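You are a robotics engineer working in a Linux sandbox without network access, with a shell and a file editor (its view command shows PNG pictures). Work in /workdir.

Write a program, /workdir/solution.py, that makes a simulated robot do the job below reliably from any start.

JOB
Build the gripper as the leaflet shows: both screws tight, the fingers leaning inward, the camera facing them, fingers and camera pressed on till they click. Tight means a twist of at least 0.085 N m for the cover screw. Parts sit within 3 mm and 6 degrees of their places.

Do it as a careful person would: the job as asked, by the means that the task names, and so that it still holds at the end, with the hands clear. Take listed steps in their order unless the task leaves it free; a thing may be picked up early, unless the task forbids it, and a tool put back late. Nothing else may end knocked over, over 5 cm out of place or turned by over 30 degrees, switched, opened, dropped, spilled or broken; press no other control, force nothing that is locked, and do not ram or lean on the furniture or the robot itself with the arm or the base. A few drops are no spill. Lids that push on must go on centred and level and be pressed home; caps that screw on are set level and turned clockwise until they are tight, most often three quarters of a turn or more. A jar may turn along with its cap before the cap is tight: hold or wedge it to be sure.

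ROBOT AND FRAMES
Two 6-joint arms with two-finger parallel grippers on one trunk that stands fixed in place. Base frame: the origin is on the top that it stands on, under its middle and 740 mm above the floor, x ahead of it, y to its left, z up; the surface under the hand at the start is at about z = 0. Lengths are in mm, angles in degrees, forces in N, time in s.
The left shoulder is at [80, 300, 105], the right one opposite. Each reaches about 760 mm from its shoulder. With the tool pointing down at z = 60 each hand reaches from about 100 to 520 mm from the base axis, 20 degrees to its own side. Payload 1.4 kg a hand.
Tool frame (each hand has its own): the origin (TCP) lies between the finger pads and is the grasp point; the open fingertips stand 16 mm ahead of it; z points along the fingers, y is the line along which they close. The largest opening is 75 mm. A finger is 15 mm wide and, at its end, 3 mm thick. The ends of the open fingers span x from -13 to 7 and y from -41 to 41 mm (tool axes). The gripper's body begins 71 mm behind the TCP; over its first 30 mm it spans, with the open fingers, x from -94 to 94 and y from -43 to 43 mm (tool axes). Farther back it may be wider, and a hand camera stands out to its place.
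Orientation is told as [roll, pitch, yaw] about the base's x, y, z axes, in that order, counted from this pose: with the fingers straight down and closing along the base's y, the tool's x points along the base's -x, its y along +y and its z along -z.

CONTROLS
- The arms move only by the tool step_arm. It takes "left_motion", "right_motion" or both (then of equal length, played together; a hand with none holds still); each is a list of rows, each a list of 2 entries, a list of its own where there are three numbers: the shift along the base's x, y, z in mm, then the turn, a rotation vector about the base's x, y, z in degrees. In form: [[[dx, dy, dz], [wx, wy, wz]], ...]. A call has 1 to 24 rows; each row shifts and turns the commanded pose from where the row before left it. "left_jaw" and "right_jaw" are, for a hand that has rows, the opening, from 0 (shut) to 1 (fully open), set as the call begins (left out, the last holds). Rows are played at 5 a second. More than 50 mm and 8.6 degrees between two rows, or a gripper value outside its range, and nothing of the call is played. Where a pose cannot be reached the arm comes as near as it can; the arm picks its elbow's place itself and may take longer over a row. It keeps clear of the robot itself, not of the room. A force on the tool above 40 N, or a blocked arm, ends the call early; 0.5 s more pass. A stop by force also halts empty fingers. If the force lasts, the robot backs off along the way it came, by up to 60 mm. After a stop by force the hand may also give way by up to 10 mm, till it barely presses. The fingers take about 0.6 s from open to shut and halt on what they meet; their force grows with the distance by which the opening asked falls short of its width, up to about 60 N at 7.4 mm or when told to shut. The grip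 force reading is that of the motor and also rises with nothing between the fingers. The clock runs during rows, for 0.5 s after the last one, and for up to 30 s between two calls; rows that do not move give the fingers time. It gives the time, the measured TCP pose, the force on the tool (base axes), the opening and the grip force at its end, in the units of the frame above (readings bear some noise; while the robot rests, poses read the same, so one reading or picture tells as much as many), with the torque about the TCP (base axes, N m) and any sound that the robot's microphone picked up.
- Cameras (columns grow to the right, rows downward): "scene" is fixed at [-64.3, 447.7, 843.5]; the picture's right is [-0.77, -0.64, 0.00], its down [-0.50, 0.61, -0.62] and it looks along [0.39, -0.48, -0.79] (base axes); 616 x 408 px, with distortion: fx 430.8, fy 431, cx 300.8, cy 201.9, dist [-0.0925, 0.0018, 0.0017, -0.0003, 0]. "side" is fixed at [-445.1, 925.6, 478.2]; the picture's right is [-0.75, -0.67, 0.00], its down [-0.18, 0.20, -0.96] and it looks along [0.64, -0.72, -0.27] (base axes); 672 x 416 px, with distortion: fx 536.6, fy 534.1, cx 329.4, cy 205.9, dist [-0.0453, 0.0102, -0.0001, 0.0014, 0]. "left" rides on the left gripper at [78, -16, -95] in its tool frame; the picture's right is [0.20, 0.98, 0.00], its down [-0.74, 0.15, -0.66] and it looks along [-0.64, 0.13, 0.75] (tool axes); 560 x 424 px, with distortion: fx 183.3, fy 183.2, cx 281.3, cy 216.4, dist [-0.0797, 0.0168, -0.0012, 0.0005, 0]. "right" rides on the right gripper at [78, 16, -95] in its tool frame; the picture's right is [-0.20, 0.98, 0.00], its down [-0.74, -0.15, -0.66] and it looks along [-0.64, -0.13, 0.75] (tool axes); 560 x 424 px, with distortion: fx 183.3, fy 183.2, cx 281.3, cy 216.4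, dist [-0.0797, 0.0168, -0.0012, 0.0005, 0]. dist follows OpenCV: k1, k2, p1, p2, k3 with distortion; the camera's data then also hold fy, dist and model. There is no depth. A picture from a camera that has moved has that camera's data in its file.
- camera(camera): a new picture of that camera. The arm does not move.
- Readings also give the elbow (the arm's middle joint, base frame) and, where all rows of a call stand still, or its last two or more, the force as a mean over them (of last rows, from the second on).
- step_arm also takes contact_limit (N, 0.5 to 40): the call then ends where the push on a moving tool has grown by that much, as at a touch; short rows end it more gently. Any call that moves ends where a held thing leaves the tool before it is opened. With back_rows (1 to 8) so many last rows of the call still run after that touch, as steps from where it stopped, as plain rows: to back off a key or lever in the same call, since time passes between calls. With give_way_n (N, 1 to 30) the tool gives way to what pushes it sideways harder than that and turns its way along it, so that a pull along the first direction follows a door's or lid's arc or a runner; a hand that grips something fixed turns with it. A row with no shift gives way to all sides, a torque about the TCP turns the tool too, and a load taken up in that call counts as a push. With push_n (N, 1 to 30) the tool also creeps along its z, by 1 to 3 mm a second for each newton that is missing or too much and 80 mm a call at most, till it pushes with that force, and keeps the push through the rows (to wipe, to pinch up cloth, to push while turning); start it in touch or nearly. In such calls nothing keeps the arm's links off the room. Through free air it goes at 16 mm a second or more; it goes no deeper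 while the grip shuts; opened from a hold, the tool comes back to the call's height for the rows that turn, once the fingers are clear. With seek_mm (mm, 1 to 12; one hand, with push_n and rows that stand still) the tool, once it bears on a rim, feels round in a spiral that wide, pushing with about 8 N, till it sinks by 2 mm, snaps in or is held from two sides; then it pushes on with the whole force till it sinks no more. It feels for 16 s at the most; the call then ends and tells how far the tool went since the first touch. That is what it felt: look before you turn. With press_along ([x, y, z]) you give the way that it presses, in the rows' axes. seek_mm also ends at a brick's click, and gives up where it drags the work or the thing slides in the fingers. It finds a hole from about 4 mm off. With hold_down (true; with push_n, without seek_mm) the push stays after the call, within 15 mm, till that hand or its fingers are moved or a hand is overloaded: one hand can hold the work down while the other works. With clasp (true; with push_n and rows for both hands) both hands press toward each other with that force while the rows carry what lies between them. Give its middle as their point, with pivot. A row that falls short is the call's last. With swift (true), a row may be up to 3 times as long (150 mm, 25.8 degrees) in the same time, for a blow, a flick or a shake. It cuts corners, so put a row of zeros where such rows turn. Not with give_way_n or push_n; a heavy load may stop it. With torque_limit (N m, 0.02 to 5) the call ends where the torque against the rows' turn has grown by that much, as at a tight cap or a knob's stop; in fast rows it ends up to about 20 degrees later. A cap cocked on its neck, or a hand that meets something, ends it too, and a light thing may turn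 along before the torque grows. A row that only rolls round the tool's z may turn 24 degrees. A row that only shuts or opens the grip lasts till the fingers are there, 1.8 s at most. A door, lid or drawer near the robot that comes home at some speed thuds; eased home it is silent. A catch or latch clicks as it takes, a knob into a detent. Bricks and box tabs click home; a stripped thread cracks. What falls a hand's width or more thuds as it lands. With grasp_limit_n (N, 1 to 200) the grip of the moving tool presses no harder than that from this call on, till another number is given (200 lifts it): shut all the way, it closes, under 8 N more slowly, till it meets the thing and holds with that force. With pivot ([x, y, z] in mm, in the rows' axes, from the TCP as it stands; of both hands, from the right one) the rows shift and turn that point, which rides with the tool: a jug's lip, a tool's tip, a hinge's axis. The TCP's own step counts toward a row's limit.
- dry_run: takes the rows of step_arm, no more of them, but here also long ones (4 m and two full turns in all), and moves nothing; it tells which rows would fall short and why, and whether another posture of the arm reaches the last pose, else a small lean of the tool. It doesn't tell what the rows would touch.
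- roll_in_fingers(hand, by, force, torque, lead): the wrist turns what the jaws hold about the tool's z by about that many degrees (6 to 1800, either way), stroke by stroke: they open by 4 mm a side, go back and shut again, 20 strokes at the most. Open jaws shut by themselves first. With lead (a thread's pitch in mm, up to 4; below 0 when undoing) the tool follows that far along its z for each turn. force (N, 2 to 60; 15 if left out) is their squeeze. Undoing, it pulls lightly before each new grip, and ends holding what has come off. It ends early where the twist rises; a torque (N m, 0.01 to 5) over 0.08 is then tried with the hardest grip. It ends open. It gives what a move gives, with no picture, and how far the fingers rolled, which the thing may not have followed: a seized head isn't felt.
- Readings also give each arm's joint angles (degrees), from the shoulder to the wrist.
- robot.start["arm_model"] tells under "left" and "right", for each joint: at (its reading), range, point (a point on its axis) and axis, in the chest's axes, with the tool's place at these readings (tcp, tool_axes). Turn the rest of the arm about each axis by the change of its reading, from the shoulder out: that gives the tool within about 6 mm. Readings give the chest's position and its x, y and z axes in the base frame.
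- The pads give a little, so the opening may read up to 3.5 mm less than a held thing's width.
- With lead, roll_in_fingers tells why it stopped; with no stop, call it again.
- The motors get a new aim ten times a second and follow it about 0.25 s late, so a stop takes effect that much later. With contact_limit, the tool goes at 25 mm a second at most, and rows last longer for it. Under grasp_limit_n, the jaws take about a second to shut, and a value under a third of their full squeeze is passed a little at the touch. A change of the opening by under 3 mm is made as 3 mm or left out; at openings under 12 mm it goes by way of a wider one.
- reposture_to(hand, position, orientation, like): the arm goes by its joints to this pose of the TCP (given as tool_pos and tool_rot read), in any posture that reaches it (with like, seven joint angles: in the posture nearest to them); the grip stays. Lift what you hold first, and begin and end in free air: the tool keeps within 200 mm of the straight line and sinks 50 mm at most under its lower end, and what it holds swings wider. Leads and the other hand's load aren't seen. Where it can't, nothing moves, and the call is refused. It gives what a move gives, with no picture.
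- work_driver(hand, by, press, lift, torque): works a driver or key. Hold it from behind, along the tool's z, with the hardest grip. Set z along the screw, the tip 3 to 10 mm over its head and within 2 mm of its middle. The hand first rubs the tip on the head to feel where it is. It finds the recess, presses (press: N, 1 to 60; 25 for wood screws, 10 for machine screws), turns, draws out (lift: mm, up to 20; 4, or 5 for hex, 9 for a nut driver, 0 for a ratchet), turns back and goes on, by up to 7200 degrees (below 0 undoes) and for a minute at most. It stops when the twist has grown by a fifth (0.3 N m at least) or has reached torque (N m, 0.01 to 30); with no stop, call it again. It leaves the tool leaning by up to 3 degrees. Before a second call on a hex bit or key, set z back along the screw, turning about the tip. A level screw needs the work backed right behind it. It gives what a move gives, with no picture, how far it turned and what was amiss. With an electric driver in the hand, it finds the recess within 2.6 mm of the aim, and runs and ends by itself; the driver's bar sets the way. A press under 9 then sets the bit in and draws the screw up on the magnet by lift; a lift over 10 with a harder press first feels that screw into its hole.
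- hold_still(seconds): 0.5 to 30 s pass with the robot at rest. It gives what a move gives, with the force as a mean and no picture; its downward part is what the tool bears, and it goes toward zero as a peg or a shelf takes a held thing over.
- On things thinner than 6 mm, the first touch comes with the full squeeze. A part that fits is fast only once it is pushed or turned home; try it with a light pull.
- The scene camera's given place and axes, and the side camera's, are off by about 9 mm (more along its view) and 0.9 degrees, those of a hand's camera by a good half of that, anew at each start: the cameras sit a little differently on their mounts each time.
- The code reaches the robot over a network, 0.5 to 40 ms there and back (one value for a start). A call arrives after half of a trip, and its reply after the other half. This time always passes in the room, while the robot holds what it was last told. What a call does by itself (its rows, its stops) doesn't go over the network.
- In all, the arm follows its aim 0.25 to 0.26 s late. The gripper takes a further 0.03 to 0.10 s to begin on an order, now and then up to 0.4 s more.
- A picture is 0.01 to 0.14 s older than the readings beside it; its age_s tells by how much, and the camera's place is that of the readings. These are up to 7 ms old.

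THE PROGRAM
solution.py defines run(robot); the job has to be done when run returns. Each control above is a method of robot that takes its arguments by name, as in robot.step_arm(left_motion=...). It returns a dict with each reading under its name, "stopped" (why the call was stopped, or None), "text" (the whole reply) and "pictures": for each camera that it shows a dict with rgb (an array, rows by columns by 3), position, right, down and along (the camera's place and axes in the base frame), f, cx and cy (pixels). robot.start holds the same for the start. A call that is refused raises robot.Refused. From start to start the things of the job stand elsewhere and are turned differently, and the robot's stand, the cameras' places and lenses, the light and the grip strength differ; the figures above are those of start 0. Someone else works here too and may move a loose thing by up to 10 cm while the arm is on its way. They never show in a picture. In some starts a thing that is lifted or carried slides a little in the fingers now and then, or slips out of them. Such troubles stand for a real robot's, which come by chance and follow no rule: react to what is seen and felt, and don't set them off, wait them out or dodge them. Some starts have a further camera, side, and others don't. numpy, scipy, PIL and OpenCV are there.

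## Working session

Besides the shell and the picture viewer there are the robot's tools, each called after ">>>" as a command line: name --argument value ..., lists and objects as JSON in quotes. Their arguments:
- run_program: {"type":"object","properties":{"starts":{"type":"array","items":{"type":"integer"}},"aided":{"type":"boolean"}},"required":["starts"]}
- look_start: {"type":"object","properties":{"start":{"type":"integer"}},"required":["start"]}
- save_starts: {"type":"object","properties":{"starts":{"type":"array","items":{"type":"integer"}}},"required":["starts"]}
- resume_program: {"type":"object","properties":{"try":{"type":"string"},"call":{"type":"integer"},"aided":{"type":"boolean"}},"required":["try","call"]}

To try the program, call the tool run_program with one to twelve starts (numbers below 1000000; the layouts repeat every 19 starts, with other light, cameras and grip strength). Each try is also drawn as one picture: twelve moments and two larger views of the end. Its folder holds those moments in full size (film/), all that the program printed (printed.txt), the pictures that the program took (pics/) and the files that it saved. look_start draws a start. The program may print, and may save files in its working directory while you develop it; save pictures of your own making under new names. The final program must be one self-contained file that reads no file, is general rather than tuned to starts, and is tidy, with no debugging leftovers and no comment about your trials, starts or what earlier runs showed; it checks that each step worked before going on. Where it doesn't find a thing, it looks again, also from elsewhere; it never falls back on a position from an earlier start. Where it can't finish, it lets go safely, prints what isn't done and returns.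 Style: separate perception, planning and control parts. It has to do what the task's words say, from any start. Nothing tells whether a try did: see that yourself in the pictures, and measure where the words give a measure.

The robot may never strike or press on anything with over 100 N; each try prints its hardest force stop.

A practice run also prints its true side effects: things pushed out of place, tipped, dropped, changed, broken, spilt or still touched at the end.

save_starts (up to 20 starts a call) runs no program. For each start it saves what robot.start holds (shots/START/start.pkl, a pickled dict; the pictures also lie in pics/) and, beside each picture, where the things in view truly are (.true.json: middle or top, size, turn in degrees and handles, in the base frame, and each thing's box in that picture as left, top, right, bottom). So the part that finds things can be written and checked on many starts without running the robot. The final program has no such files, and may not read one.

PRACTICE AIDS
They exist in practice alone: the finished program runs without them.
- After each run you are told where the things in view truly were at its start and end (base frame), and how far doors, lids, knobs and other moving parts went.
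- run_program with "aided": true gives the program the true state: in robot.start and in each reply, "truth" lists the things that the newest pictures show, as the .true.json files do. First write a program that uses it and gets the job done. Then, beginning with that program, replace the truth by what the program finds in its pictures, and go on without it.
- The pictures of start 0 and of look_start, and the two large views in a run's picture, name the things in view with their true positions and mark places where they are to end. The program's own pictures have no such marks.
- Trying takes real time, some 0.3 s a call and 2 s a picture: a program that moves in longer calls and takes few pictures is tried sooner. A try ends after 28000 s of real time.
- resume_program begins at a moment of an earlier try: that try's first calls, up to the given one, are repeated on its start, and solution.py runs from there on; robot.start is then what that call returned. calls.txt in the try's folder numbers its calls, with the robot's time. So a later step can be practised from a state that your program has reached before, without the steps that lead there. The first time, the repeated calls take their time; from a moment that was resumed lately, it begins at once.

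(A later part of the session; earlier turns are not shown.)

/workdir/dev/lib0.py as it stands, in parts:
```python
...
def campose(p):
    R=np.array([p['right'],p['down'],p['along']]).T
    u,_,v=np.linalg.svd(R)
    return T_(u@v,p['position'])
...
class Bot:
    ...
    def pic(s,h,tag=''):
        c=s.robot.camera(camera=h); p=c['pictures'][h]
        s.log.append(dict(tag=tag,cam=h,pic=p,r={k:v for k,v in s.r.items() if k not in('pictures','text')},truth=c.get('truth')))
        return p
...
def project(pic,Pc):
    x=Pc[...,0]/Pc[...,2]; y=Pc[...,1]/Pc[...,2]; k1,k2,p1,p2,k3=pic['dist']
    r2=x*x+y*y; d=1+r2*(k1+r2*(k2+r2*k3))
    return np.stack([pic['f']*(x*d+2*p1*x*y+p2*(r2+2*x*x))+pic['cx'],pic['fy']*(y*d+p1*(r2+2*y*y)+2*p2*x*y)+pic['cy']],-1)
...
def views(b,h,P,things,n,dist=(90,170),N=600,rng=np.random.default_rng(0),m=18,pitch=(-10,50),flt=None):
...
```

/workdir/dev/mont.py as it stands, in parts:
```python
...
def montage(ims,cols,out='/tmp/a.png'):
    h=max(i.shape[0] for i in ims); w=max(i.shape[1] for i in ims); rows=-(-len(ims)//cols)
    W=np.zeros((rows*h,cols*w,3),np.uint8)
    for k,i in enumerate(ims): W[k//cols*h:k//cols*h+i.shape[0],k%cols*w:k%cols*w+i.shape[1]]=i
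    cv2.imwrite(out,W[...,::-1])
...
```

View /tmp/b.png

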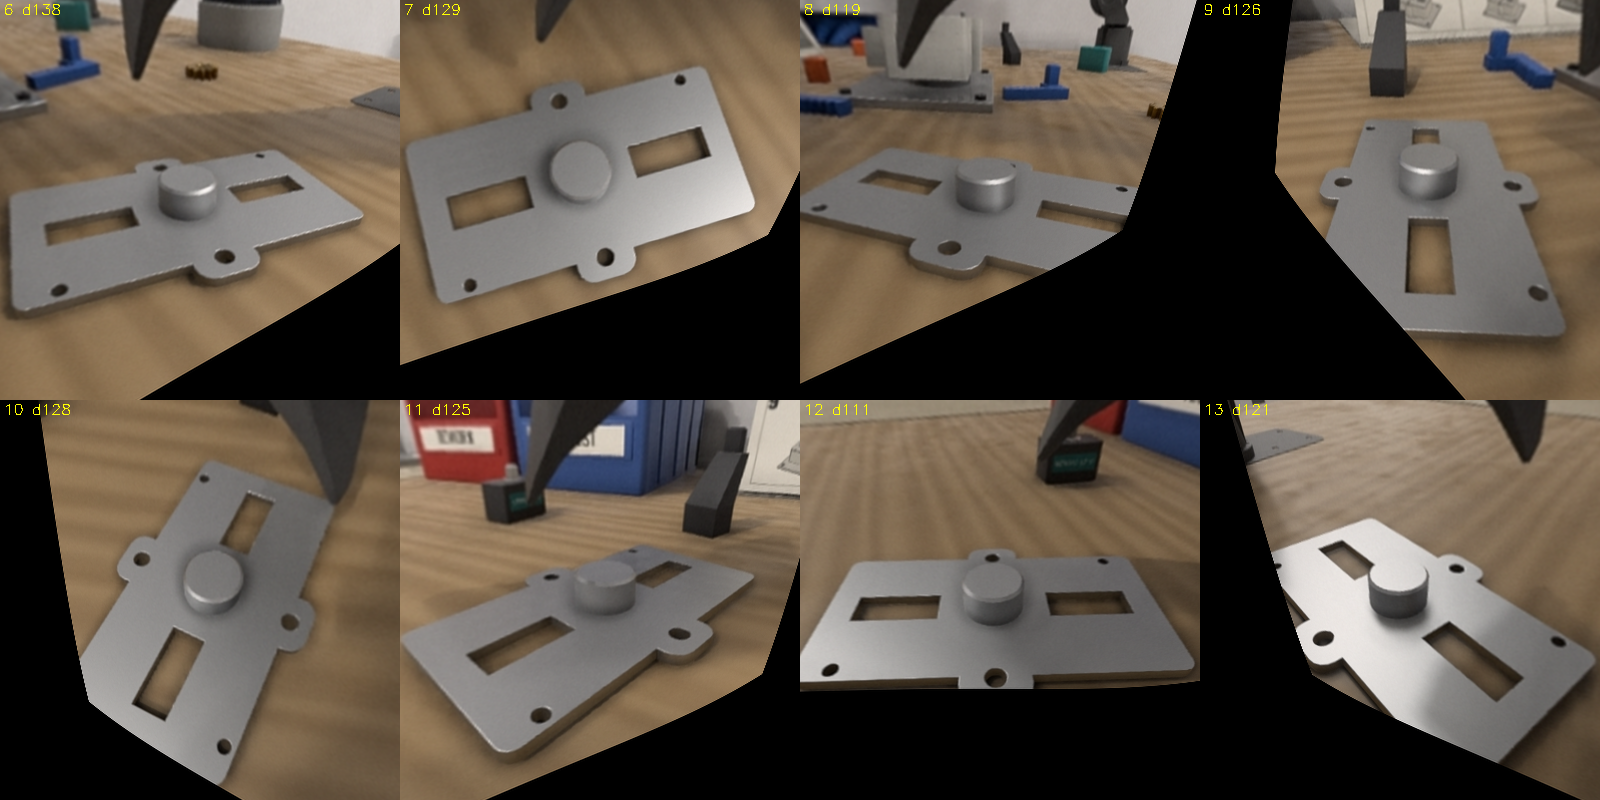

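View /tmp/c.png

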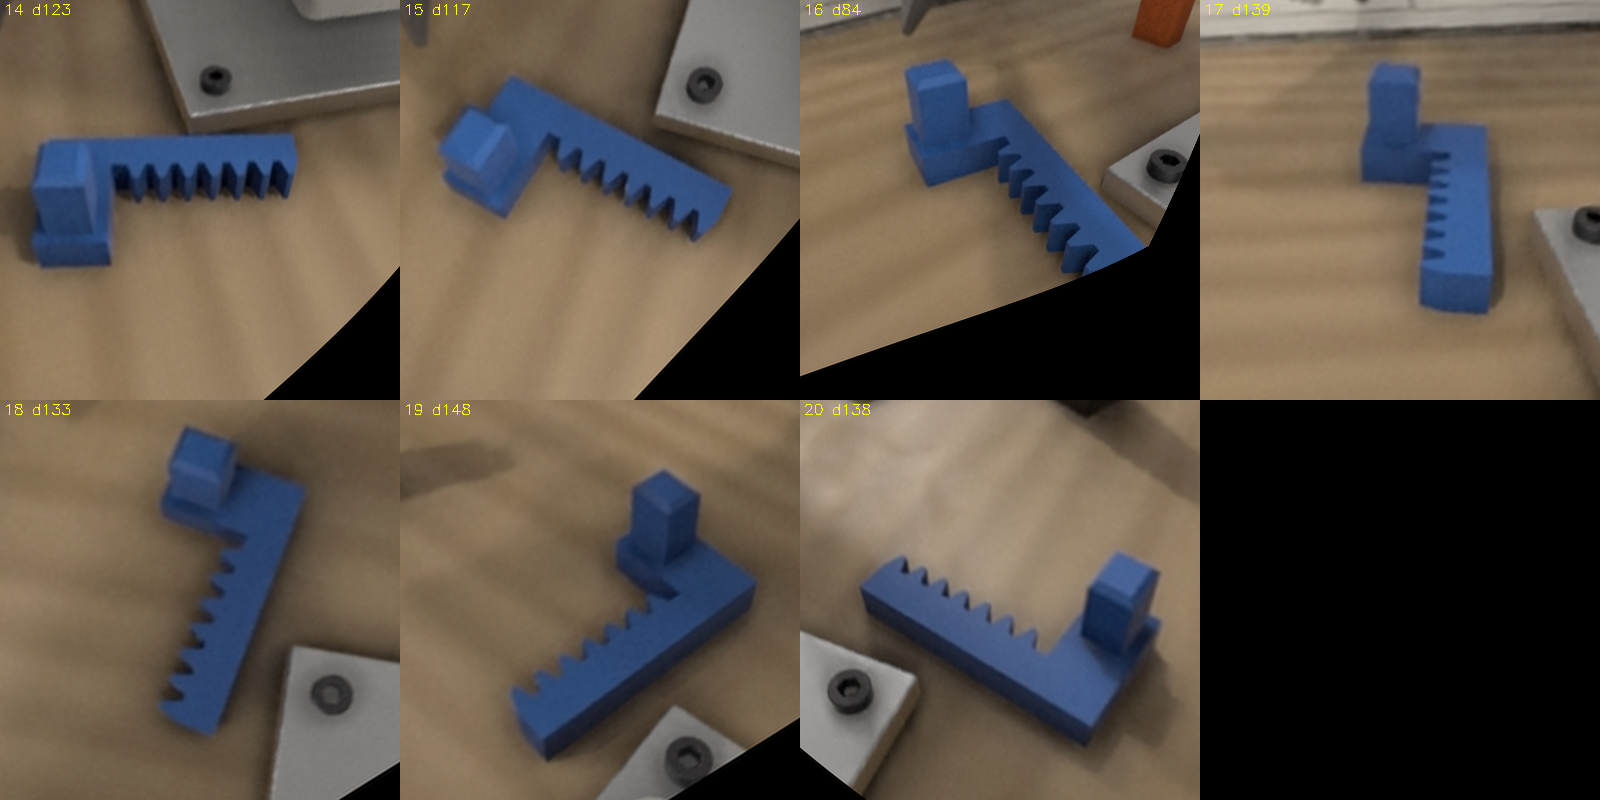

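View /tmp/a.png

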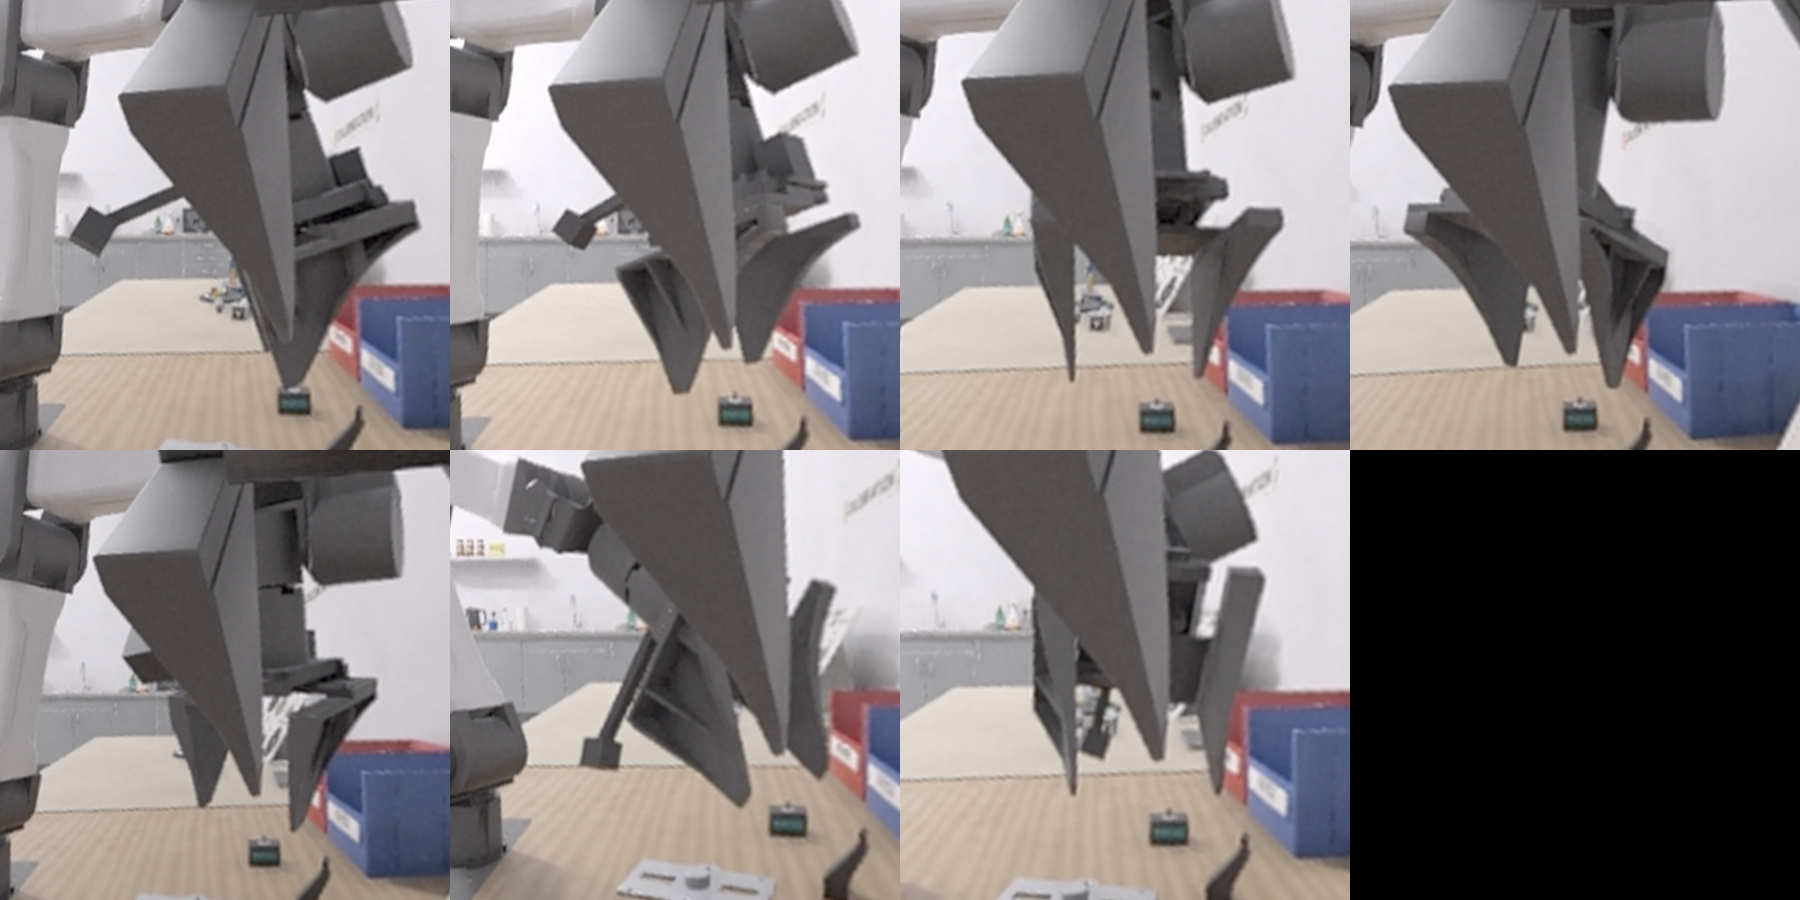

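```bash
mkdir -p /workdir/src; cd /workdir/src; cat > a_geometry.py <<'E'
"""Builds the gripper of the leaflet with two soft arms and their hand cameras.

Parts of the program: geometry, shapes, perception, planning, control, the job.
Lengths are in mm and angles in degrees unless a name says otherwise.
"""
import itertools
from dataclasses import dataclass, field

import cv2
import numpy as np
from scipy.spatial.transform import Rotation

# ----------------------------------------------------------------------------
# Geometry
# ----------------------------------------------------------------------------

EX, EY, EZ = np.eye(3)
TOOL_DOWN = np.diag([-1.0, 1.0, -1.0])
norm = np.linalg.norm


def rot(vector):
    """Rotation matrix of a rotation vector."""
    return cv2.Rodrigues(np.radians(np.asarray(vector, float)))[0]


def rotvec(matrix):
    return Rotation.from_matrix(matrix).as_rotvec(degrees=True)


def frame(rotation=None, place=None):
    pose = np.eye(4)
    if rotation is not None:
        pose[:3, :3] = rotation
    if place is not None:
        pose[:3, 3] = place
    return pose


def upright(x, y, z, yaw=0.0):
    return frame(rot([0, 0, yaw]), [x, y, z])


def shift(vector):
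    return frame(None, vector)


def inv(pose):
    return frame(pose[:3, :3].T, -pose[:3, :3].T @ pose[:3, 3])


def apply(pose, points):
    return np.asarray(points, float) @ pose[:3, :3].T + pose[:3, 3]


def nudge(step):
    """The small motion given by a shift and a rotation vector."""
    return frame(rot(step[3:]), step[:3])


def as_step(pose):
    return np.r_[pose[:3, 3], rotvec(pose[:3, :3])]


def turned_about(point, vector):
    matrix = rot(vector)
    return frame(matrix, point - matrix @ point)


def skew(v):
    return np.array([[0, -v[2], v[1]], [v[2], 0, -v[0]], [-v[1], v[0], 0]])


def adjoint(pose):
    """Carries a small motion from the axes of pose into those of its parent."""
    matrix = np.zeros((6, 6))
    matrix[:3, :3] = matrix[3:, 3:] = pose[:3, :3]
    matrix[:3, 3:] = np.radians(skew(pose[:3, 3]) @ pose[:3, :3])
    return matrix


def unit(v):
    v = np.asarray(v, float)
    return v / (norm(v, axis=-1, keepdims=True) + 1e-12)


def orthonormal(matrix):
    u, _, v = np.linalg.svd(matrix)
    return u @ v


def wrap(angle, period=360.0):
    return (angle + period / 2) % period - period / 2


def yaw_of(pose):
    return np.degrees(np.arctan2(pose[1, 0], pose[0, 0]))


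def angle_between(a, b):
    return np.degrees(np.arccos(np.clip(unit(a) @ unit(b), -1, 1)))
E
cat > b_shape.py <<'E'


# ----------------------------------------------------------------------------
# Shapes
# ----------------------------------------------------------------------------

def ring(outline, z):
    outline = np.asarray(outline, float)
    return np.c_[outline, np.full(len(outline), z)]


def oblong(length, width, radius=0.0, at=(0, 0)):
    """Anticlockwise outline of a rectangle with round corners."""
    points = []
    for k, (sx, sy) in enumerate([(1, 1), (-1, 1), (-1, -1), (1, -1)]):
        for a in np.radians(90 * k + (np.linspace(0, 90, 4) if radius else np.zeros(1))):
            points.append([sx * (length / 2 - radius) + radius * np.cos(a),
                           sy * (width / 2 - radius) + radius * np.sin(a)])
    return np.array(points) + at


def disc(diameter, at=(0, 0), sides=16):
    a = np.arange(sides) * 2 * np.pi / sides
    return diameter / 2 / np.cos(np.pi / sides) ** 0.5 * np.c_[np.cos(a), np.sin(a)] + at


class Shape:
    """A solid made of lofts and holes, kept as signed triangles and as edges."""

    def __init__(self):
        self._triangles, self._edges = [], []

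    def prism(self, outline, bottom, top, **options):
        return self.loft([ring(outline, bottom), ring(outline, top)], **options)

    def loft(self, rings, kind="solid", paint=0, soft=(), mute=(), pose=None):
        """Adds a body through the rings, from the lowest up.

        kind is solid, boss (stands on another body), pocket, bore, or cover (only hides).
        The creases of the soft rings are blunt; mute rings give no edges at all.
        """
        rings = np.array(rings, float)
        up = EZ
        if pose is not None:
            rings, up = apply(pose, rings), pose[:3, 2]
        ahead = np.roll(rings, -1, axis=1)
        sides = unit(np.cross(ahead[1:] - rings[:-1], rings[1:] - ahead[:-1]))
        hollow = kind in ("pocket", "bore")
        if hollow:
            sides = -sides
        under = up if kind in ("boss", "pocket") else -up
        count = rings.shape[1]
        for k, i in itertools.product(range(len(rings) - 1), range(count)):
            self._triangles.append((rings[k, i], ahead[k, i], ahead[k + 1, i], sides[k, i], 1))
            self._triangles.append((rings[k, i], ahead[k + 1, i], rings[k + 1, i], sides[k, i], 1))
        caps = [(rings[-1], up, -1 if hollow else 1)]
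        if kind != "boss":
            caps.append((rings[0], under, -1 if kind == "bore" else 1))
        for points, normal, sign in caps:
            for b, c in zip(points[1:-1], points[2:]):
                winding = np.sign(np.cross(b - points[0], c - points[0]) @ up)
                self._triangles.append((points[0], b, c, normal, sign * winding))
        if kind == "cover":
            return self
        faces = [np.tile(under, (count, 1)), *sides, np.tile(up, (count, 1))]
        for k, i in itertools.product(range(len(rings)), range(count)):
            if k not in mute:
                self._edges.append((rings[k, i], ahead[k, i], faces[k][i], faces[k + 1][i], k in soft, paint))
            if k + 1 < len(rings):
                self._edges.append((rings[k, i], rings[k + 1, i], sides[k, i - 1], sides[k, i], False, paint))
        return self

    def finish(self, spacing=1.5):
        a, b, c, self.normal, self.sign = map(np.array, zip(*self._triangles))
        self.corners = np.stack([a, b, c], 1)
        self.low, self.high = self.corners.min((0, 1)), self.corners.max((0, 1))
        self.middle = (self.low + self.high) / 2
        self.radius = norm(self.high - self.low) / 2
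        self.start, self.end, first, second, soft, paint = map(np.array, zip(*self._edges))
        length = norm(self.end - self.start, axis=1)
        counts = np.maximum(1, np.round(length / spacing)).astype(int)
        self.edge = np.repeat(np.arange(len(counts)), counts)
        self.along = np.concatenate([(np.arange(n) + 0.5) / n for n in counts])
        k = self.edge
        self.point = self.start[k] + (self.end - self.start)[k] * self.along[:, None]
        self.tangent = unit(self.end - self.start)[k]
        self.length = (length / counts)[k]
        self.first, self.second, self.soft, self.paint = first[k], second[k], soft[k], paint[k]
        self.crease = (self.first * self.second).sum(1) < np.cos(np.radians(35))
        return self

    def hides(self, eye, points, margin=0.4):
        """Which of the points lie behind this body as seen from eye, all in its own axes."""
        rays = points - eye
        distance = norm(rays, axis=1)
        offset = self.middle - eye
        near = norm(np.cross(rays, offset), axis=1) < self.radius * distance
        hidden = np.zeros(len(points), bool)
        corners = self.corners - eye
        height = (corners[:, 0] * self.normal).sum(1)
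        front = height < -1e-6
        if not near.any() or not front.any():
            return hidden
        corners = corners[front]
        walls = np.cross(corners, np.roll(corners, -1, axis=1))
        walls *= np.sign((walls[:, 0] * corners[:, 2]).sum(1))[:, None, None]
        rays = (rays * (1 - margin / distance)[:, None])[near].astype(np.float32)
        inside = rays @ (self.normal[front] / height[front, None]).T.astype(np.float32) > 1
        for k in range(3):
            inside &= rays @ walls[:, k].T.astype(np.float32) > 0
        hidden[near] = inside.astype(np.float32) @ self.sign[front].astype(np.float32) > 0.5
        return hidden
E
cat > ../dev/models.py <<'E'
exec(open('/workdir/src/a_geometry.py').read()); exec(open('/workdir/src/b_shape.py').read())
from types import SimpleNamespace as NS
PAR={}
PAR['housing']=dict(pl=164,pw=120,ph=8,bx=72,by=50,bd=9,bh=3,L=124,W=60,r=4,z0=20,z1=68,tl=112,tw=48,tz=58,ml=41,mw=25,mz=30,ew=20,ey=40,er=6,sy=33,sd=6,px=55,py=26.5,pd=4,pz=4,kl=26,kw=20,ky=51,kz=56,ql=14.6,qw=8.6)
def housing(p):
    s=Shape()
    s.prism(oblong(p.pl,p.pw),0,p.ph,paint=1,mute=(0,))
    for sx,sy in itertools.product((1,-1),(1,-1)): s.prism(disc(p.bd,(sx*p.bx,sy*p.by),12),p.ph,p.ph+p.bh,kind='boss',paint=2,soft=(1,))
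    body=oblong(p.L,p.W,p.r); ear=oblong(p.ew,2*p.ey,p.er)
    outline=np.vstack([body[:4],[[p.ew/2,p.W/2]],ear[:8],[[-p.ew/2,p.W/2]],body[4:12],[[-p.ew/2,-p.W/2]],ear[8:],[[p.ew/2,-p.W/2]],body[12:]])
    s.prism(outline,p.z0,p.z1)
    s.prism(oblong(p.tl,p.tw),p.tz,p.z1,kind='pocket',soft=(0,))
    s.prism(oblong(p.ml,p.mw),p.mz,p.tz,kind='pocket',mute=(0,))
    for k in (1,-1):
        s.prism(disc(p.sd,(0,k*p.sy),12),p.z1-10,p.z1,kind='pocket',mute=(0,))
        s.prism(disc(p.pd,(k*p.px,k*p.py),8),p.z1,p.z1+p.pz,kind='boss',soft=(0,1))
    s.prism(oblong(p.kl,p.kw,0,(0,p.ky)),p.z0,p.kz)
    s.prism(oblong(p.ql,p.qw,0,(0,p.ky)),p.kz-20,p.kz,kind='pocket',mute=(0,))
    return s.finish(2.5)
E
cat > ../dev/fitlib.py <<'E'
from models import *
import pickle,json,os
from lib0 import project,campose,pose as toolpose
from mont import montage
def visible(shape,T,pic,others=()):
    "T: shape in camera"
    eye=inv(T)[:3,3]; ray=eye-shape.point
    f1=(ray*shape.first).sum(1)>0; f2=(ray*shape.second).sum(1)>0
    k=np.nonzero((f1!=f2)|(f1&f2&shape.crease))[0]
    P=apply(T,shape.point[k]); ok=(P[:,2]>15)&(np.hypot(P[:,0],P[:,1])<2.6*P[:,2]); k=k[ok];P=P[ok]
    uv=project(pic,P); H,W=pic['rgb'].shape[:2]
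    ok=(uv[:,0]>4)&(uv[:,0]<W-5)&(uv[:,1]>4)&(uv[:,1]<H-5); k=k[ok]
    k=k[~shape.hides(eye,shape.point[k])]
    for o,To in others:
        k=k[~o.hides(inv(To)[:3,3],apply(inv(To)@T,shape.point[k]))]
    return k,(f1!=f2)[k]
def geom(pic,T,P,D):
    Pc=apply(T,P); uv=project(pic,Pc); t=project(pic,Pc+0.1*D@T[:3,:3].T)-uv; l=norm(t,axis=1)*10; t=unit(t)
    return uv,np.c_[-t[:,1],t[:,0]],l
def profiles(img,uv,n,R,step=.5):
    s=np.arange(-R-1,R+1.01,step); t=np.c_[n[:,1],-n[:,0]]; out=0
    for a in(-.7,0,.7):
        m=(uv[:,None]+a*t[:,None]+s[None,:,None]*n[:,None]).astype(np.float32)
        out=out+cv2.remap(img,m[...,0],m[...,1],cv2.INTER_CUBIC,borderMode=cv2.BORDER_REPLICATE)
    return s,out/3
def measure(img,uv,n,R):
    s,p=profiles(img,uv,n,R); g=p[:,2:]-p[:,:-2]; s=s[1:-1]
    m=norm(g,axis=2)/1.732
    pk=(m[:,1:-1]>=m[:,:-2])&(m[:,1:-1]>m[:,2:])
    sc=pk*np.sqrt(m[:,1:-1])*np.exp(-.5*(s[1:-1]/(R*.7))**2)
    j=sc.argmax(1)+1; i=np.arange(len(uv)); a,b,c=m[i,j-1],m[i,j],m[i,j+1]
    d=s[j]+.5*np.clip(.5*(a-c)/np.minimum(a-2*b+c,-1e-6),-1,1)
    w=(sc.max(1)>0)*b**2/(b**2+8**2)
    return d,w
def posejac(pic,T,P,n):
    uv=project(pic,apply(T,P)); J=[]
    for i in range(6):
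        e=np.zeros(6); e[i]=.01
        J.append(((project(pic,apply(T@nudge(e),P))-uv)*n).sum(1)/.01)
    return np.array(J).T
def coarse(shape,T,pic,R=25,others=(),yaws=(0,)):
    img=cv2.GaussianBlur(pic['rgb'].astype(np.float32),(0,0),1.2); gx=cv2.Sobel(img,-1,1,0)/8; gy=cv2.Sobel(img,-1,0,1)/8
    best=(-1,T)
    for y in yaws:
        Ty=T@upright(0,0,0,y)
        k,sil=visible(shape,Ty,pic,others); k=k[~shape.soft[k]|sil]
        if len(k)<5: continue
        k=k[::max(1,len(k)//250)]
        uv,n,l=geom(pic,Ty,shape.point[k],shape.tangent[k]); w=l*shape.length[k]
        c=apply(Ty,shape.point[k]).mean(0); ex=unit(np.cross(c,EY)); ey=unit(np.cross(c,ex))
        g=np.arange(-R,R+1,1.)/183; A,B=[a.ravel() for a in np.meshgrid(g,g)]
        P=apply(Ty,shape.point[k]); u0=project(pic,P)
        da=(project(pic,P+np.cross(ex*1e-3,P))-u0)*1e3; db=(project(pic,P+np.cross(ey*1e-3,P))-u0)*1e3
        m=(uv[None]+A[:,None,None]*da+B[:,None,None]*db).astype(np.float32)
        X=cv2.remap(gx,m[...,0],m[...,1],cv2.INTER_LINEAR); Y=cv2.remap(gy,m[...,0],m[...,1],cv2.INTER_LINEAR)
        gn=norm(X*n[:,0,None]+Y*n[:,1,None],axis=2); gt=norm(X*n[:,1,None]-Y*n[:,0,None],axis=2)
        sc=((gn-gt)/(gn+gt+8))@w/w.sum(); j=sc.argmax()
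        if sc[j]>best[0]: best=(sc[j],frame(rot(np.degrees(ex*A[j]+ey*B[j])))@Ty)
    return best[1],best[0]
def track(shape,T,pic,Rs=(5,4,3,3,2,2,1.5,1.5),others=(),prior=(8,8,8,3,3,3)):
    img=pic['rgb'].astype(np.float32); T0=T; Pi=np.diag(1/np.array(prior,float)**2)
    for R in Rs:
        k,sil=visible(shape,T,pic,others)
        if len(k)<5: return T,0,9,np.zeros((6,6))
        uv,n,l=geom(pic,T,shape.point[k],shape.tangent[k]); d,w=measure(img,uv,n,R)
        w0=np.minimum(l*shape.length[k],2)*np.where(shape.soft[k]&~sil,.1,1); w=w*w0
        J=posejac(pic,T,shape.point[k],n); x=np.zeros(6); e0=as_step(inv(T0)@T)
        for it in range(4):
            r=d-J@x; ww=w/(1+(r/(R*.25))**2)**2
            H=(J*ww[:,None]).T@J; x=np.linalg.solve(H+Pi,J.T@(ww*d)-Pi@e0)
        T=T@nudge(x)
    return T,(w*(np.abs(r)<.6)).sum()/w0.sum(),np.sqrt((ww*r*r).sum()/ww.sum()),H
def overlay(items,pic,size=480,others=(),gain=1.2,pad=8,dots=1):
    pts=[];sl=[]
    for i,(shape,T) in enumerate(items):
        k,sil=visible(shape,T,pic,list(others)+items[:i]+items[i+1:]); pts.append(project(pic,apply(T,shape.point[k]))); sl.append(sil)
    uv=np.vstack(pts); sil=np.concatenate(sl)
    if len(uv)==0: return np.zeros((size,size,3),np.uint8)
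    c=(uv.min(0)+uv.max(0))/2; h=(uv.max(0)-uv.min(0)).max()/2+pad; s=size/2/h
    M=np.array([[-s,0,size/2+s*c[0]],[0,-s,size/2+s*c[1]]])
    im=cv2.warpAffine((255*(pic['rgb']/255.)**(1/gain)).astype(np.uint8),M,(size,size),flags=cv2.INTER_CUBIC)
    for p,q in zip(uv@M[:,:2].T+M[:,2],sil): cv2.circle(im,(int(p[0]*16),int(p[1]*16)),int(dots*16),(255,0,0) if q else (0,255,0),-1,cv2.LINE_AA,4)
    return im
def bundle(fn,par,free,views,Rs=(4,3,3,2,2,1.5,1.5,1.5),prior=(8,8,8,3,3,3),psig=3):
    "views: list of dict(pic,T,others)"
    par=dict(par); p0=dict(par); Pi=np.diag(1/np.array(prior,float)**2)
    for v in views: v.setdefault('T0',v['T']); v['img']=v['pic']['rgb'].astype(np.float32)
    for R in Rs:
        s=fn(NS(**par)); dP=[]
        for f in free:
            s2=fn(NS(**{**par,f:par[f]+.01})); dP.append((s2.start[s.edge]+(s2.end-s2.start)[s.edge]*s.along[:,None]-s.point)/.01)
        dP=np.array(dP); data=[]; nf=len(free)
        for v in views:
            T=v['T'];pic=v['pic']; k,sil=visible(s,T,pic,v.get('others',()))
            uv,n,l=geom(pic,T,s.point[k],s.tangent[k]); d,w=measure(v['img'],uv,n,R)
            w=w*np.minimum(l*s.length[k],2)*np.where(s.soft[k]&~sil,.2,1)
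            J=posejac(pic,T,s.point[k],n); Jp=np.einsum('nj,fnj->nf',J[:,:3],dP[:,k])
            data.append((np.c_[Jp,J],d,w))
        x=np.zeros(nf+6*len(views))
        for it in range(5):
            H=np.zeros((len(x),)*2); g=np.zeros(len(x)); H[:nf,:nf]=np.eye(nf)/psig**2; g[:nf]=np.array([p0[f]-par[f] for f in free])/psig**2
            for i,(J,d,w) in enumerate(data):
                ix=np.r_[:nf,nf+6*i:nf+6*i+6]; r=d-J@x[ix]; ww=w/(1+(r/(R*.3))**2)**2
                H[np.ix_(ix,ix)]+=(J*ww[:,None]).T@J; g[ix]+=J.T@(ww*d)
                H[np.ix_(ix[-6:],ix[-6:])]+=Pi; g[ix[-6:]]-=Pi@as_step(inv(views[i]['T0'])@views[i]['T'])
                views[i]['rms']=np.sqrt((ww*r*r).sum()/ww.sum()); views[i]['inl']=(w*(np.abs(r)<.6)).sum()/w.sum(); views[i]['H']=((J*ww[:,None]).T@J)[-6:,-6:]
            x=np.linalg.solve(H,g)
        for i,f in enumerate(free): par[f]+=x[i]
        for i,v in enumerate(views): v['T']=v['T']@nudge(x[nf+6*i:nf+6*i+6])
    sd=np.sqrt(np.diag(np.linalg.inv(H)))[:nf]
    print(' '.join(f'{f}={par[f]:.2f}({e:.2f})' for f,e in zip(free,sd)))
    print('inl',np.round([v['inl'] for v in views],2),'rms',np.round(np.mean([v['rms'] for v in views]),2))
    return par
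def load(run): return pickle.load(open(f'/workdir/runs/{run}/log.pkl','rb'))
E
cd ../dev; cat > t1.py <<'E'
from fitlib import *
D=load('005_start5'); s=housing(NS(**PAR['housing'])); ims=[]
for i in (0,2,3,7,57,58,60,66,67):
    e=D['log'][i]; T=inv(campose(e['pic']))@upright(398,114,0,-90)
    T,sc=coarse(s,T,e['pic']); T,inl,rms,H=track(s,T,e['pic'],(8,6,5,4,3,3,2)); print(i,sc,inl,rms)
    ims.append(overlay([(s,T)],e['pic'],600))
montage(ims,3)
E
time python3 t1.py
```

```text
0 0.1722739757891199 0.2881115594732554 0.27771377401632796
2 0.15212196659322022 0.17721928358128236 0.3238819528402467
3 0.18543504725641624 0.2994461398445959 0.3348303791363466
7 0.26491507804034936 0.27316781833253356 0.3239365080026833
57 0.19202574957630802 0.2935938651075729 0.3319978282543096
58 0.19078248033510942 0.18593951830832034 0.3593611273378476
60 0.21008497182768343 0.214314308722267 0.33057181582296663
66 0.22073809000918154 0.4483595343765365 0.25100182758763123
67 0.20934830735821305 0.250126392850186 0.26773645984807826
real	0m1.796s
user	0m2.739s
sys	0m0.266s
```

View /tmp/a.png

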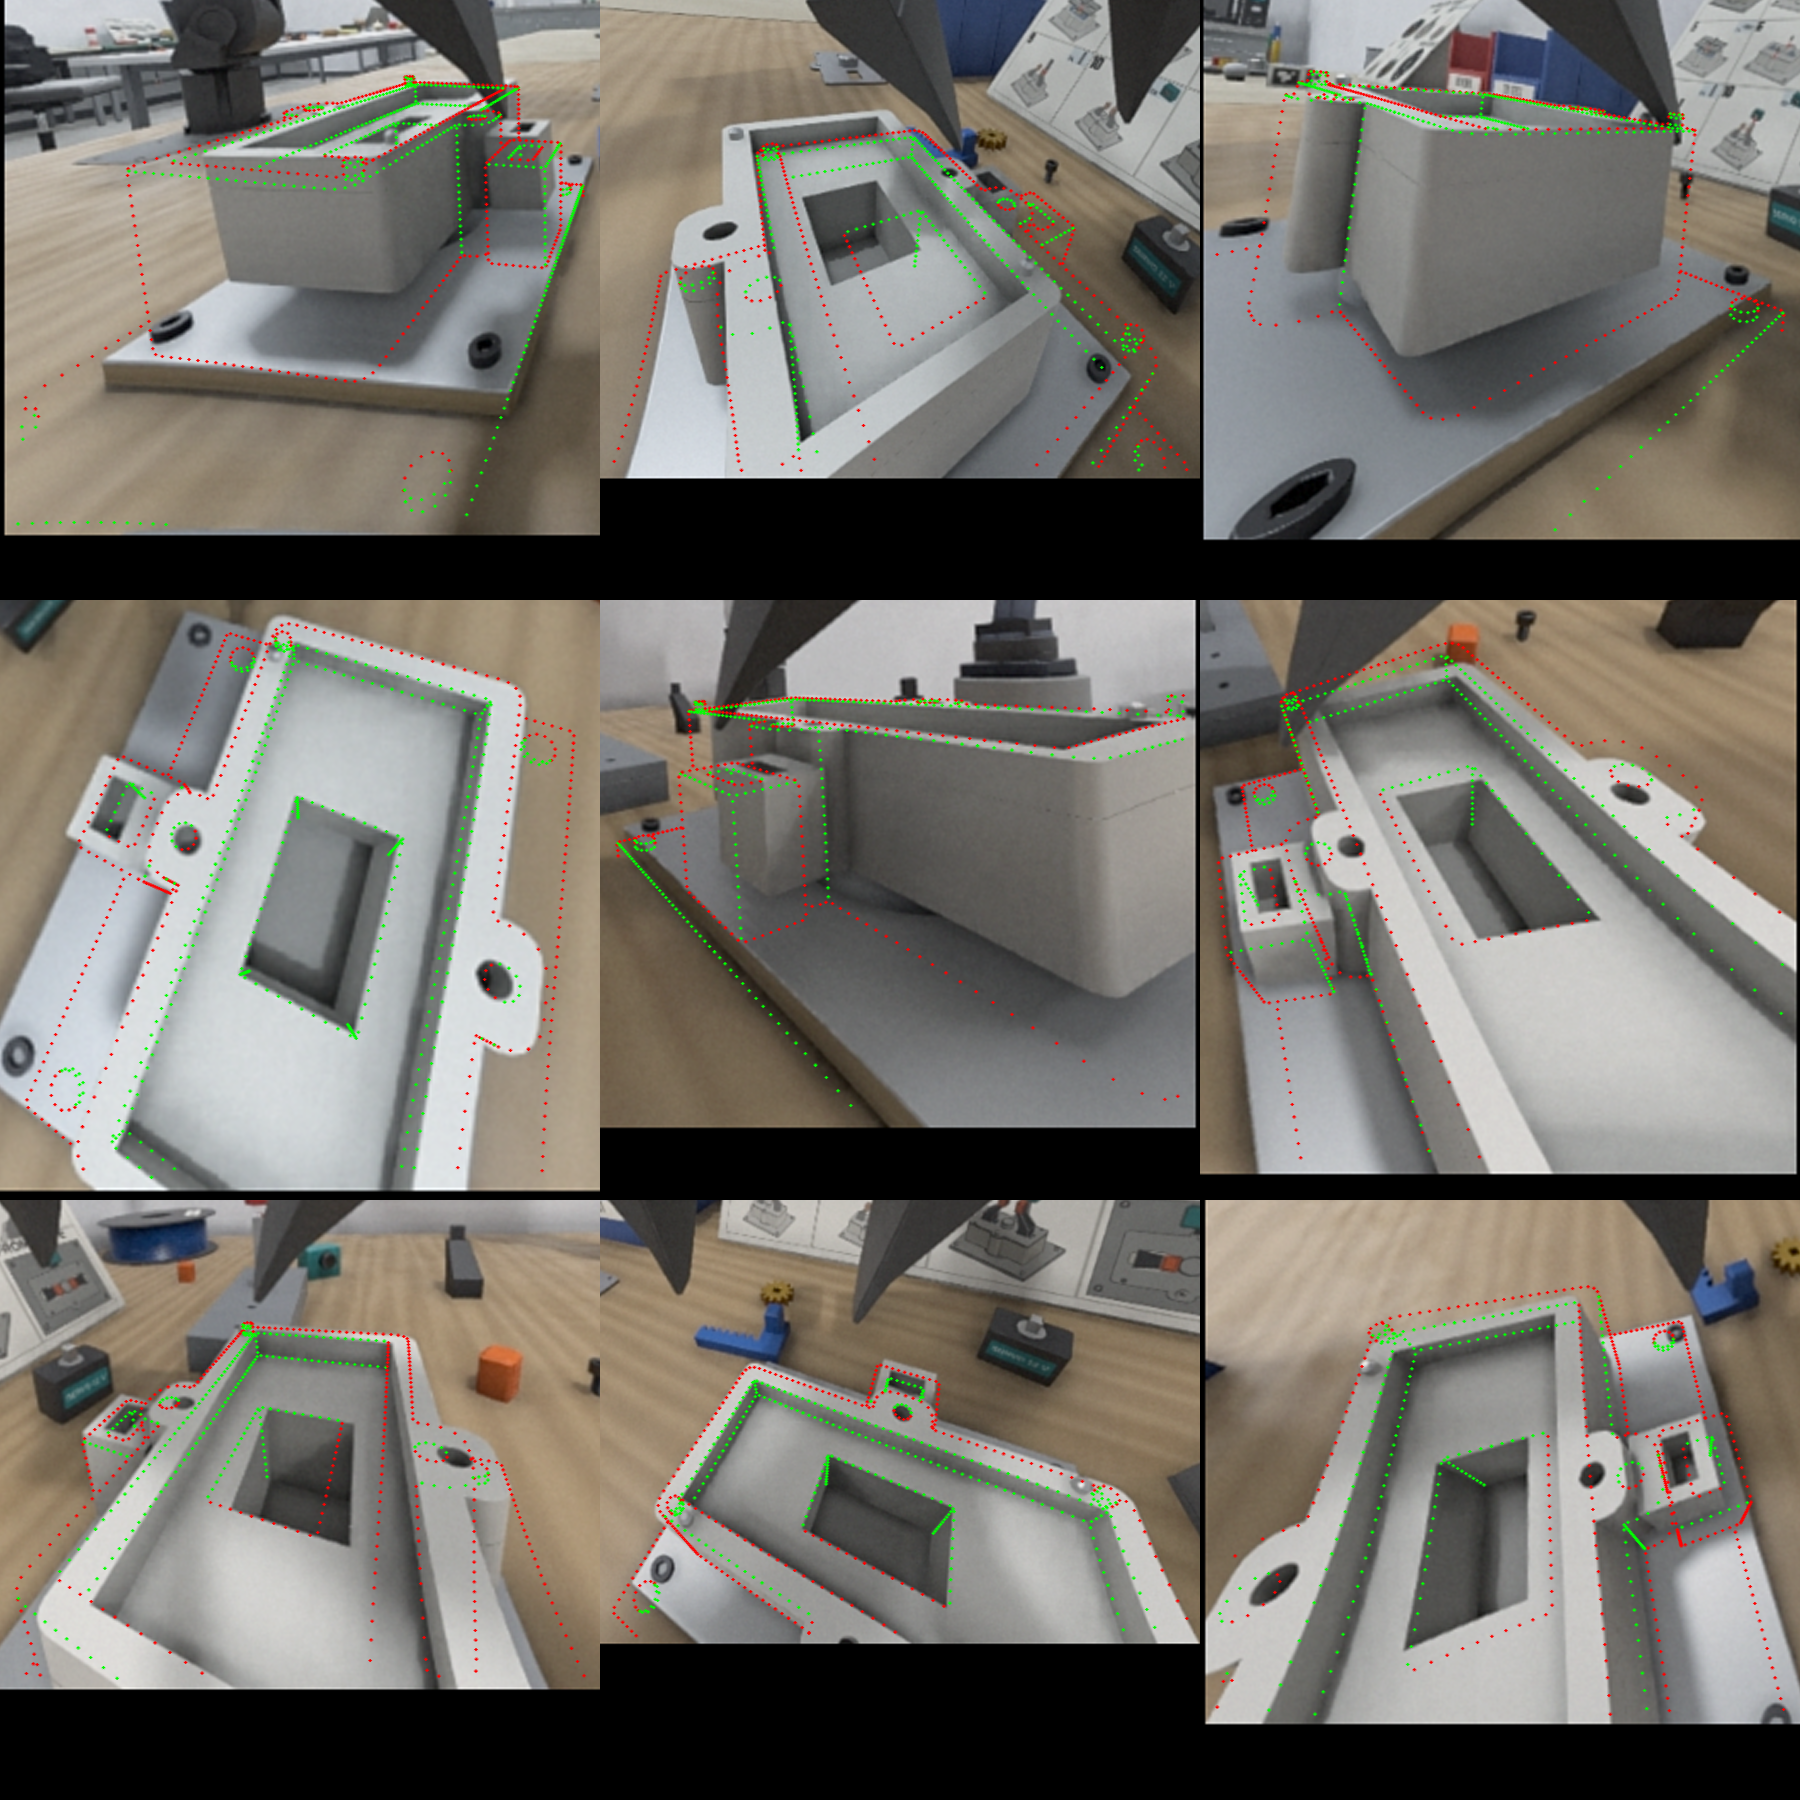

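```bash
cd /workdir/dev; cat > t2.py <<'E'
from fitlib import *
from scipy.optimize import least_squares
D=load('005_start5'); s=housing(NS(**PAR['housing']))
tiles=(0,2,3,7,57,58,60,66,67)
C={3:"m++ 298 798 m+- 399 838 m-- 355 1031 m-+ 244 972 t++ 292 643 t+- 490 700 t-+ 114 1152 s++ 186 840 s+- 497 979 p++ 275 655 b++ 200 634 b-+ 18 1055 k++ 103 757 k-+ 66 836 q++ 113 779 q+- 134 790 q-- 112 842 q-+ 90 830",
0:"P+- 104 364 P++ 506 391 P-+ 592 157 b+- 172 322 b++ 485 346 b-+ 575 158 k++ 545 138 k-+ 552 121 K++ 541 207 s++ 470 110 p++ 391 135",
5:"m++ 1396 795 m+- 1479 781 m-- 1600 920 m-+ 1478 937 s++ 1351 846 s+- 1630 793 t++ 1331 720 t+- 1451 678 b++ 1235 796 P++ 1215 786 k++ 1229 852 k-+ 1238 927 q++ 1251 863 q+- 1279 859 q-- 1292 908 q-+ 1258 912",
6:"m++ 262 1408 m+- 352 1423 m-- 350 1545 m-+ 229 1509 t-+ 91 1601 t+- 388 1344 t++ 255 1338 s++ 170 1405 s+- 455 1456 p++ 248 1330",
7:"m-+ 829 1457 m++ 953 1509 m+- 947 1605 m-- 806 1530 t-+ 757 1380 t++ 1098 1501 t-- 680 1500 p++ 1082 1485 p-- 684 1517 b-- 661 1568 P-- 635 1583 s++ 902 1413",
8:"m-- 1438 1462 m-+ 1530 1437 m++ 1527 1600 m+- 1406 1650 s++ 1591 1474 s+- 1274 1585 t-- 1385 1353 t-+ 1556 1314 p-- 1371 1366 b-+ 1675 1331 P-+ 1690 1316",
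1:"m-- 803 197 m-+ 875 181 m++ 920 249 m+- 832 283 s+- 720 231 s++ 948 172 t-- 748 142 t+- 802 447 t++ 1030 285 b++ 1098 366 P++ 1130 377 p-- 736 131 p++ 1027 264"}
obs=[]
for t,txt in C.items():
    e=D['log'][tiles[t]]; pic=e['pic']; T0=inv(campose(pic))@upright(398,114,0,-90)
    T,sc=coarse(s,T0,pic); T,*_=track(s,T,pic,(8,6,5,4,3,3,2))
    k,_=visible(s,T,pic); uv=project(pic,apply(T,s.point[k])); c=(uv.min(0)+uv.max(0))/2; h=(uv.max(0)-uv.min(0)).max()/2+8; sc=300/h
    w=txt.split(); pts=[(w[i],c-(np.array([float(w[i+1])-600*(t%3),float(w[i+2])-600*(t//3)])-300)/sc) for i in range(0,len(w),3)]
    obs.append((pic,T0,pts))
def pt(p,n):
    a,b=[1 if c=='+' else -1 for c in n[1:]]
    return dict(m=[a*p.ml/2,b*p.mw/2,p.tz],t=[a*p.tl/2,b*p.tw/2,p.z1],s=[0,b*p.sy,p.z1],p=[a*p.px,b*p.py,p.z1+3],b=[a*p.bx,b*p.by,p.ph+3],P=[a*p.pl/2,b*p.pw/2,p.ph],k=[a*p.kl/2,p.ky+b*p.kw/2,p.kz],K=[a*p.kl/2,p.ky+b*p.kw/2,p.z0],q=[a*p.ql/2,p.ky+b*p.qw/2,p.kz])[n[0]]
free='ml mw tz tw z1 sy px py bx by pl pw kl kw kz z0 ql qw ky'.split(); par=PAR['housing']
def res(x):
    p=NS(**{**par,**dict(zip(free,x))}); r=[]
    for i,(pic,T0,pts) in enumerate(obs):
        T=T0@nudge(x[len(free)+6*i:][:6]); r+=list((project(pic,apply(T,[pt(p,n) for n,_ in pts]))-[u for _,u in pts]).ravel())
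    return np.array(r)
o=least_squares(res,np.r_[[par[f] for f in free],np.zeros(6*len(obs))],loss='soft_l1'); print(dict(zip(free,o.x.round(1).tolist())),np.std(o.fun))
for i in range(len(obs)): print(o.x[len(free)+6*i:][:6].round(1))
par={**par,**dict(zip(free,o.x))}
views=[dict(pic=pic,T=T0@nudge(o.x[len(free)+6*i:][:6])) for i,(pic,T0,pts) in enumerate(obs)]
par=bundle(housing,par,[f for f in par if f not in('ph','L','mz')],views)
pickle.dump((par,[v['T'] for v in views]),open('h.pkl','wb'))
s=housing(NS(**par)); montage([overlay([(s,v['T'])],v['pic'],520) for v in views[:6]],3)
E
time python3 t2.py
```

```text
{'ml': 41.0, 'mw': 24.7, 'tz': 55.8, 'tw': 49.2, 'z1': 66.2, 'sy': 32.9, 'px': 51.2, 'py': 27.4, 'bx': 71.2, 'by': 59.3, 'pl': 164.4, 'pw': 137.0, 'kl': 21.7, 'kw': 18.6, 'kz': 54.8, 'z0': 23.3, 'ql': 14.0, 'qw': 7.6, 'ky': 54.0} 1.8951203521977658
[-11.3  -9.3  -7.3   4.    1.9   1.2]
[-44.4 -19.1   0.2   4.8   4.5  -0.2]
[  9.7 -18.6  -2.6   3.   -2.2  -0.1]
[  8.1 -17.    3.7   1.1  -1.3  -0.4]
[-0.8  4.  -7.3 13.6 -0.2 -0.6]
[-2.9 -9.6 -5.   4.1 -2.3  0.1]
[-34.3  -7.3   3.4   3.9   3.2   1.5]
pl=161.36(0.31) pw=139.92(0.24) bx=70.46(0.17) by=59.46(0.19) bd=9.02(0.20) bh=4.27(0.28) W=63.11(0.08) r=3.74(0.20) z0=22.01(0.17) z1=64.97(0.22) tl=111.11(0.11) tw=47.93(0.06) tz=54.46(0.22) ml=40.56(0.09) mw=24.66(0.07) ew=22.07(0.17) ey=40.05(0.06) er=5.79(0.23) sy=32.09(0.06) sd=6.30(0.08) px=50.23(0.17) py=27.63(0.13) pd=4.14(0.22) pz=3.04(0.23) kl=22.13(0.12) kw=18.37(0.16) ky=53.06(0.08) kz=54.45(0.23) ql=14.27(0.18) qw=8.30(0.13)
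inl [0.92 0.65 0.92 0.93 0.51 0.94 0.95] rms 0.18
real	0m4.315s
user	0m6.959s
sys	0m0.288s
```

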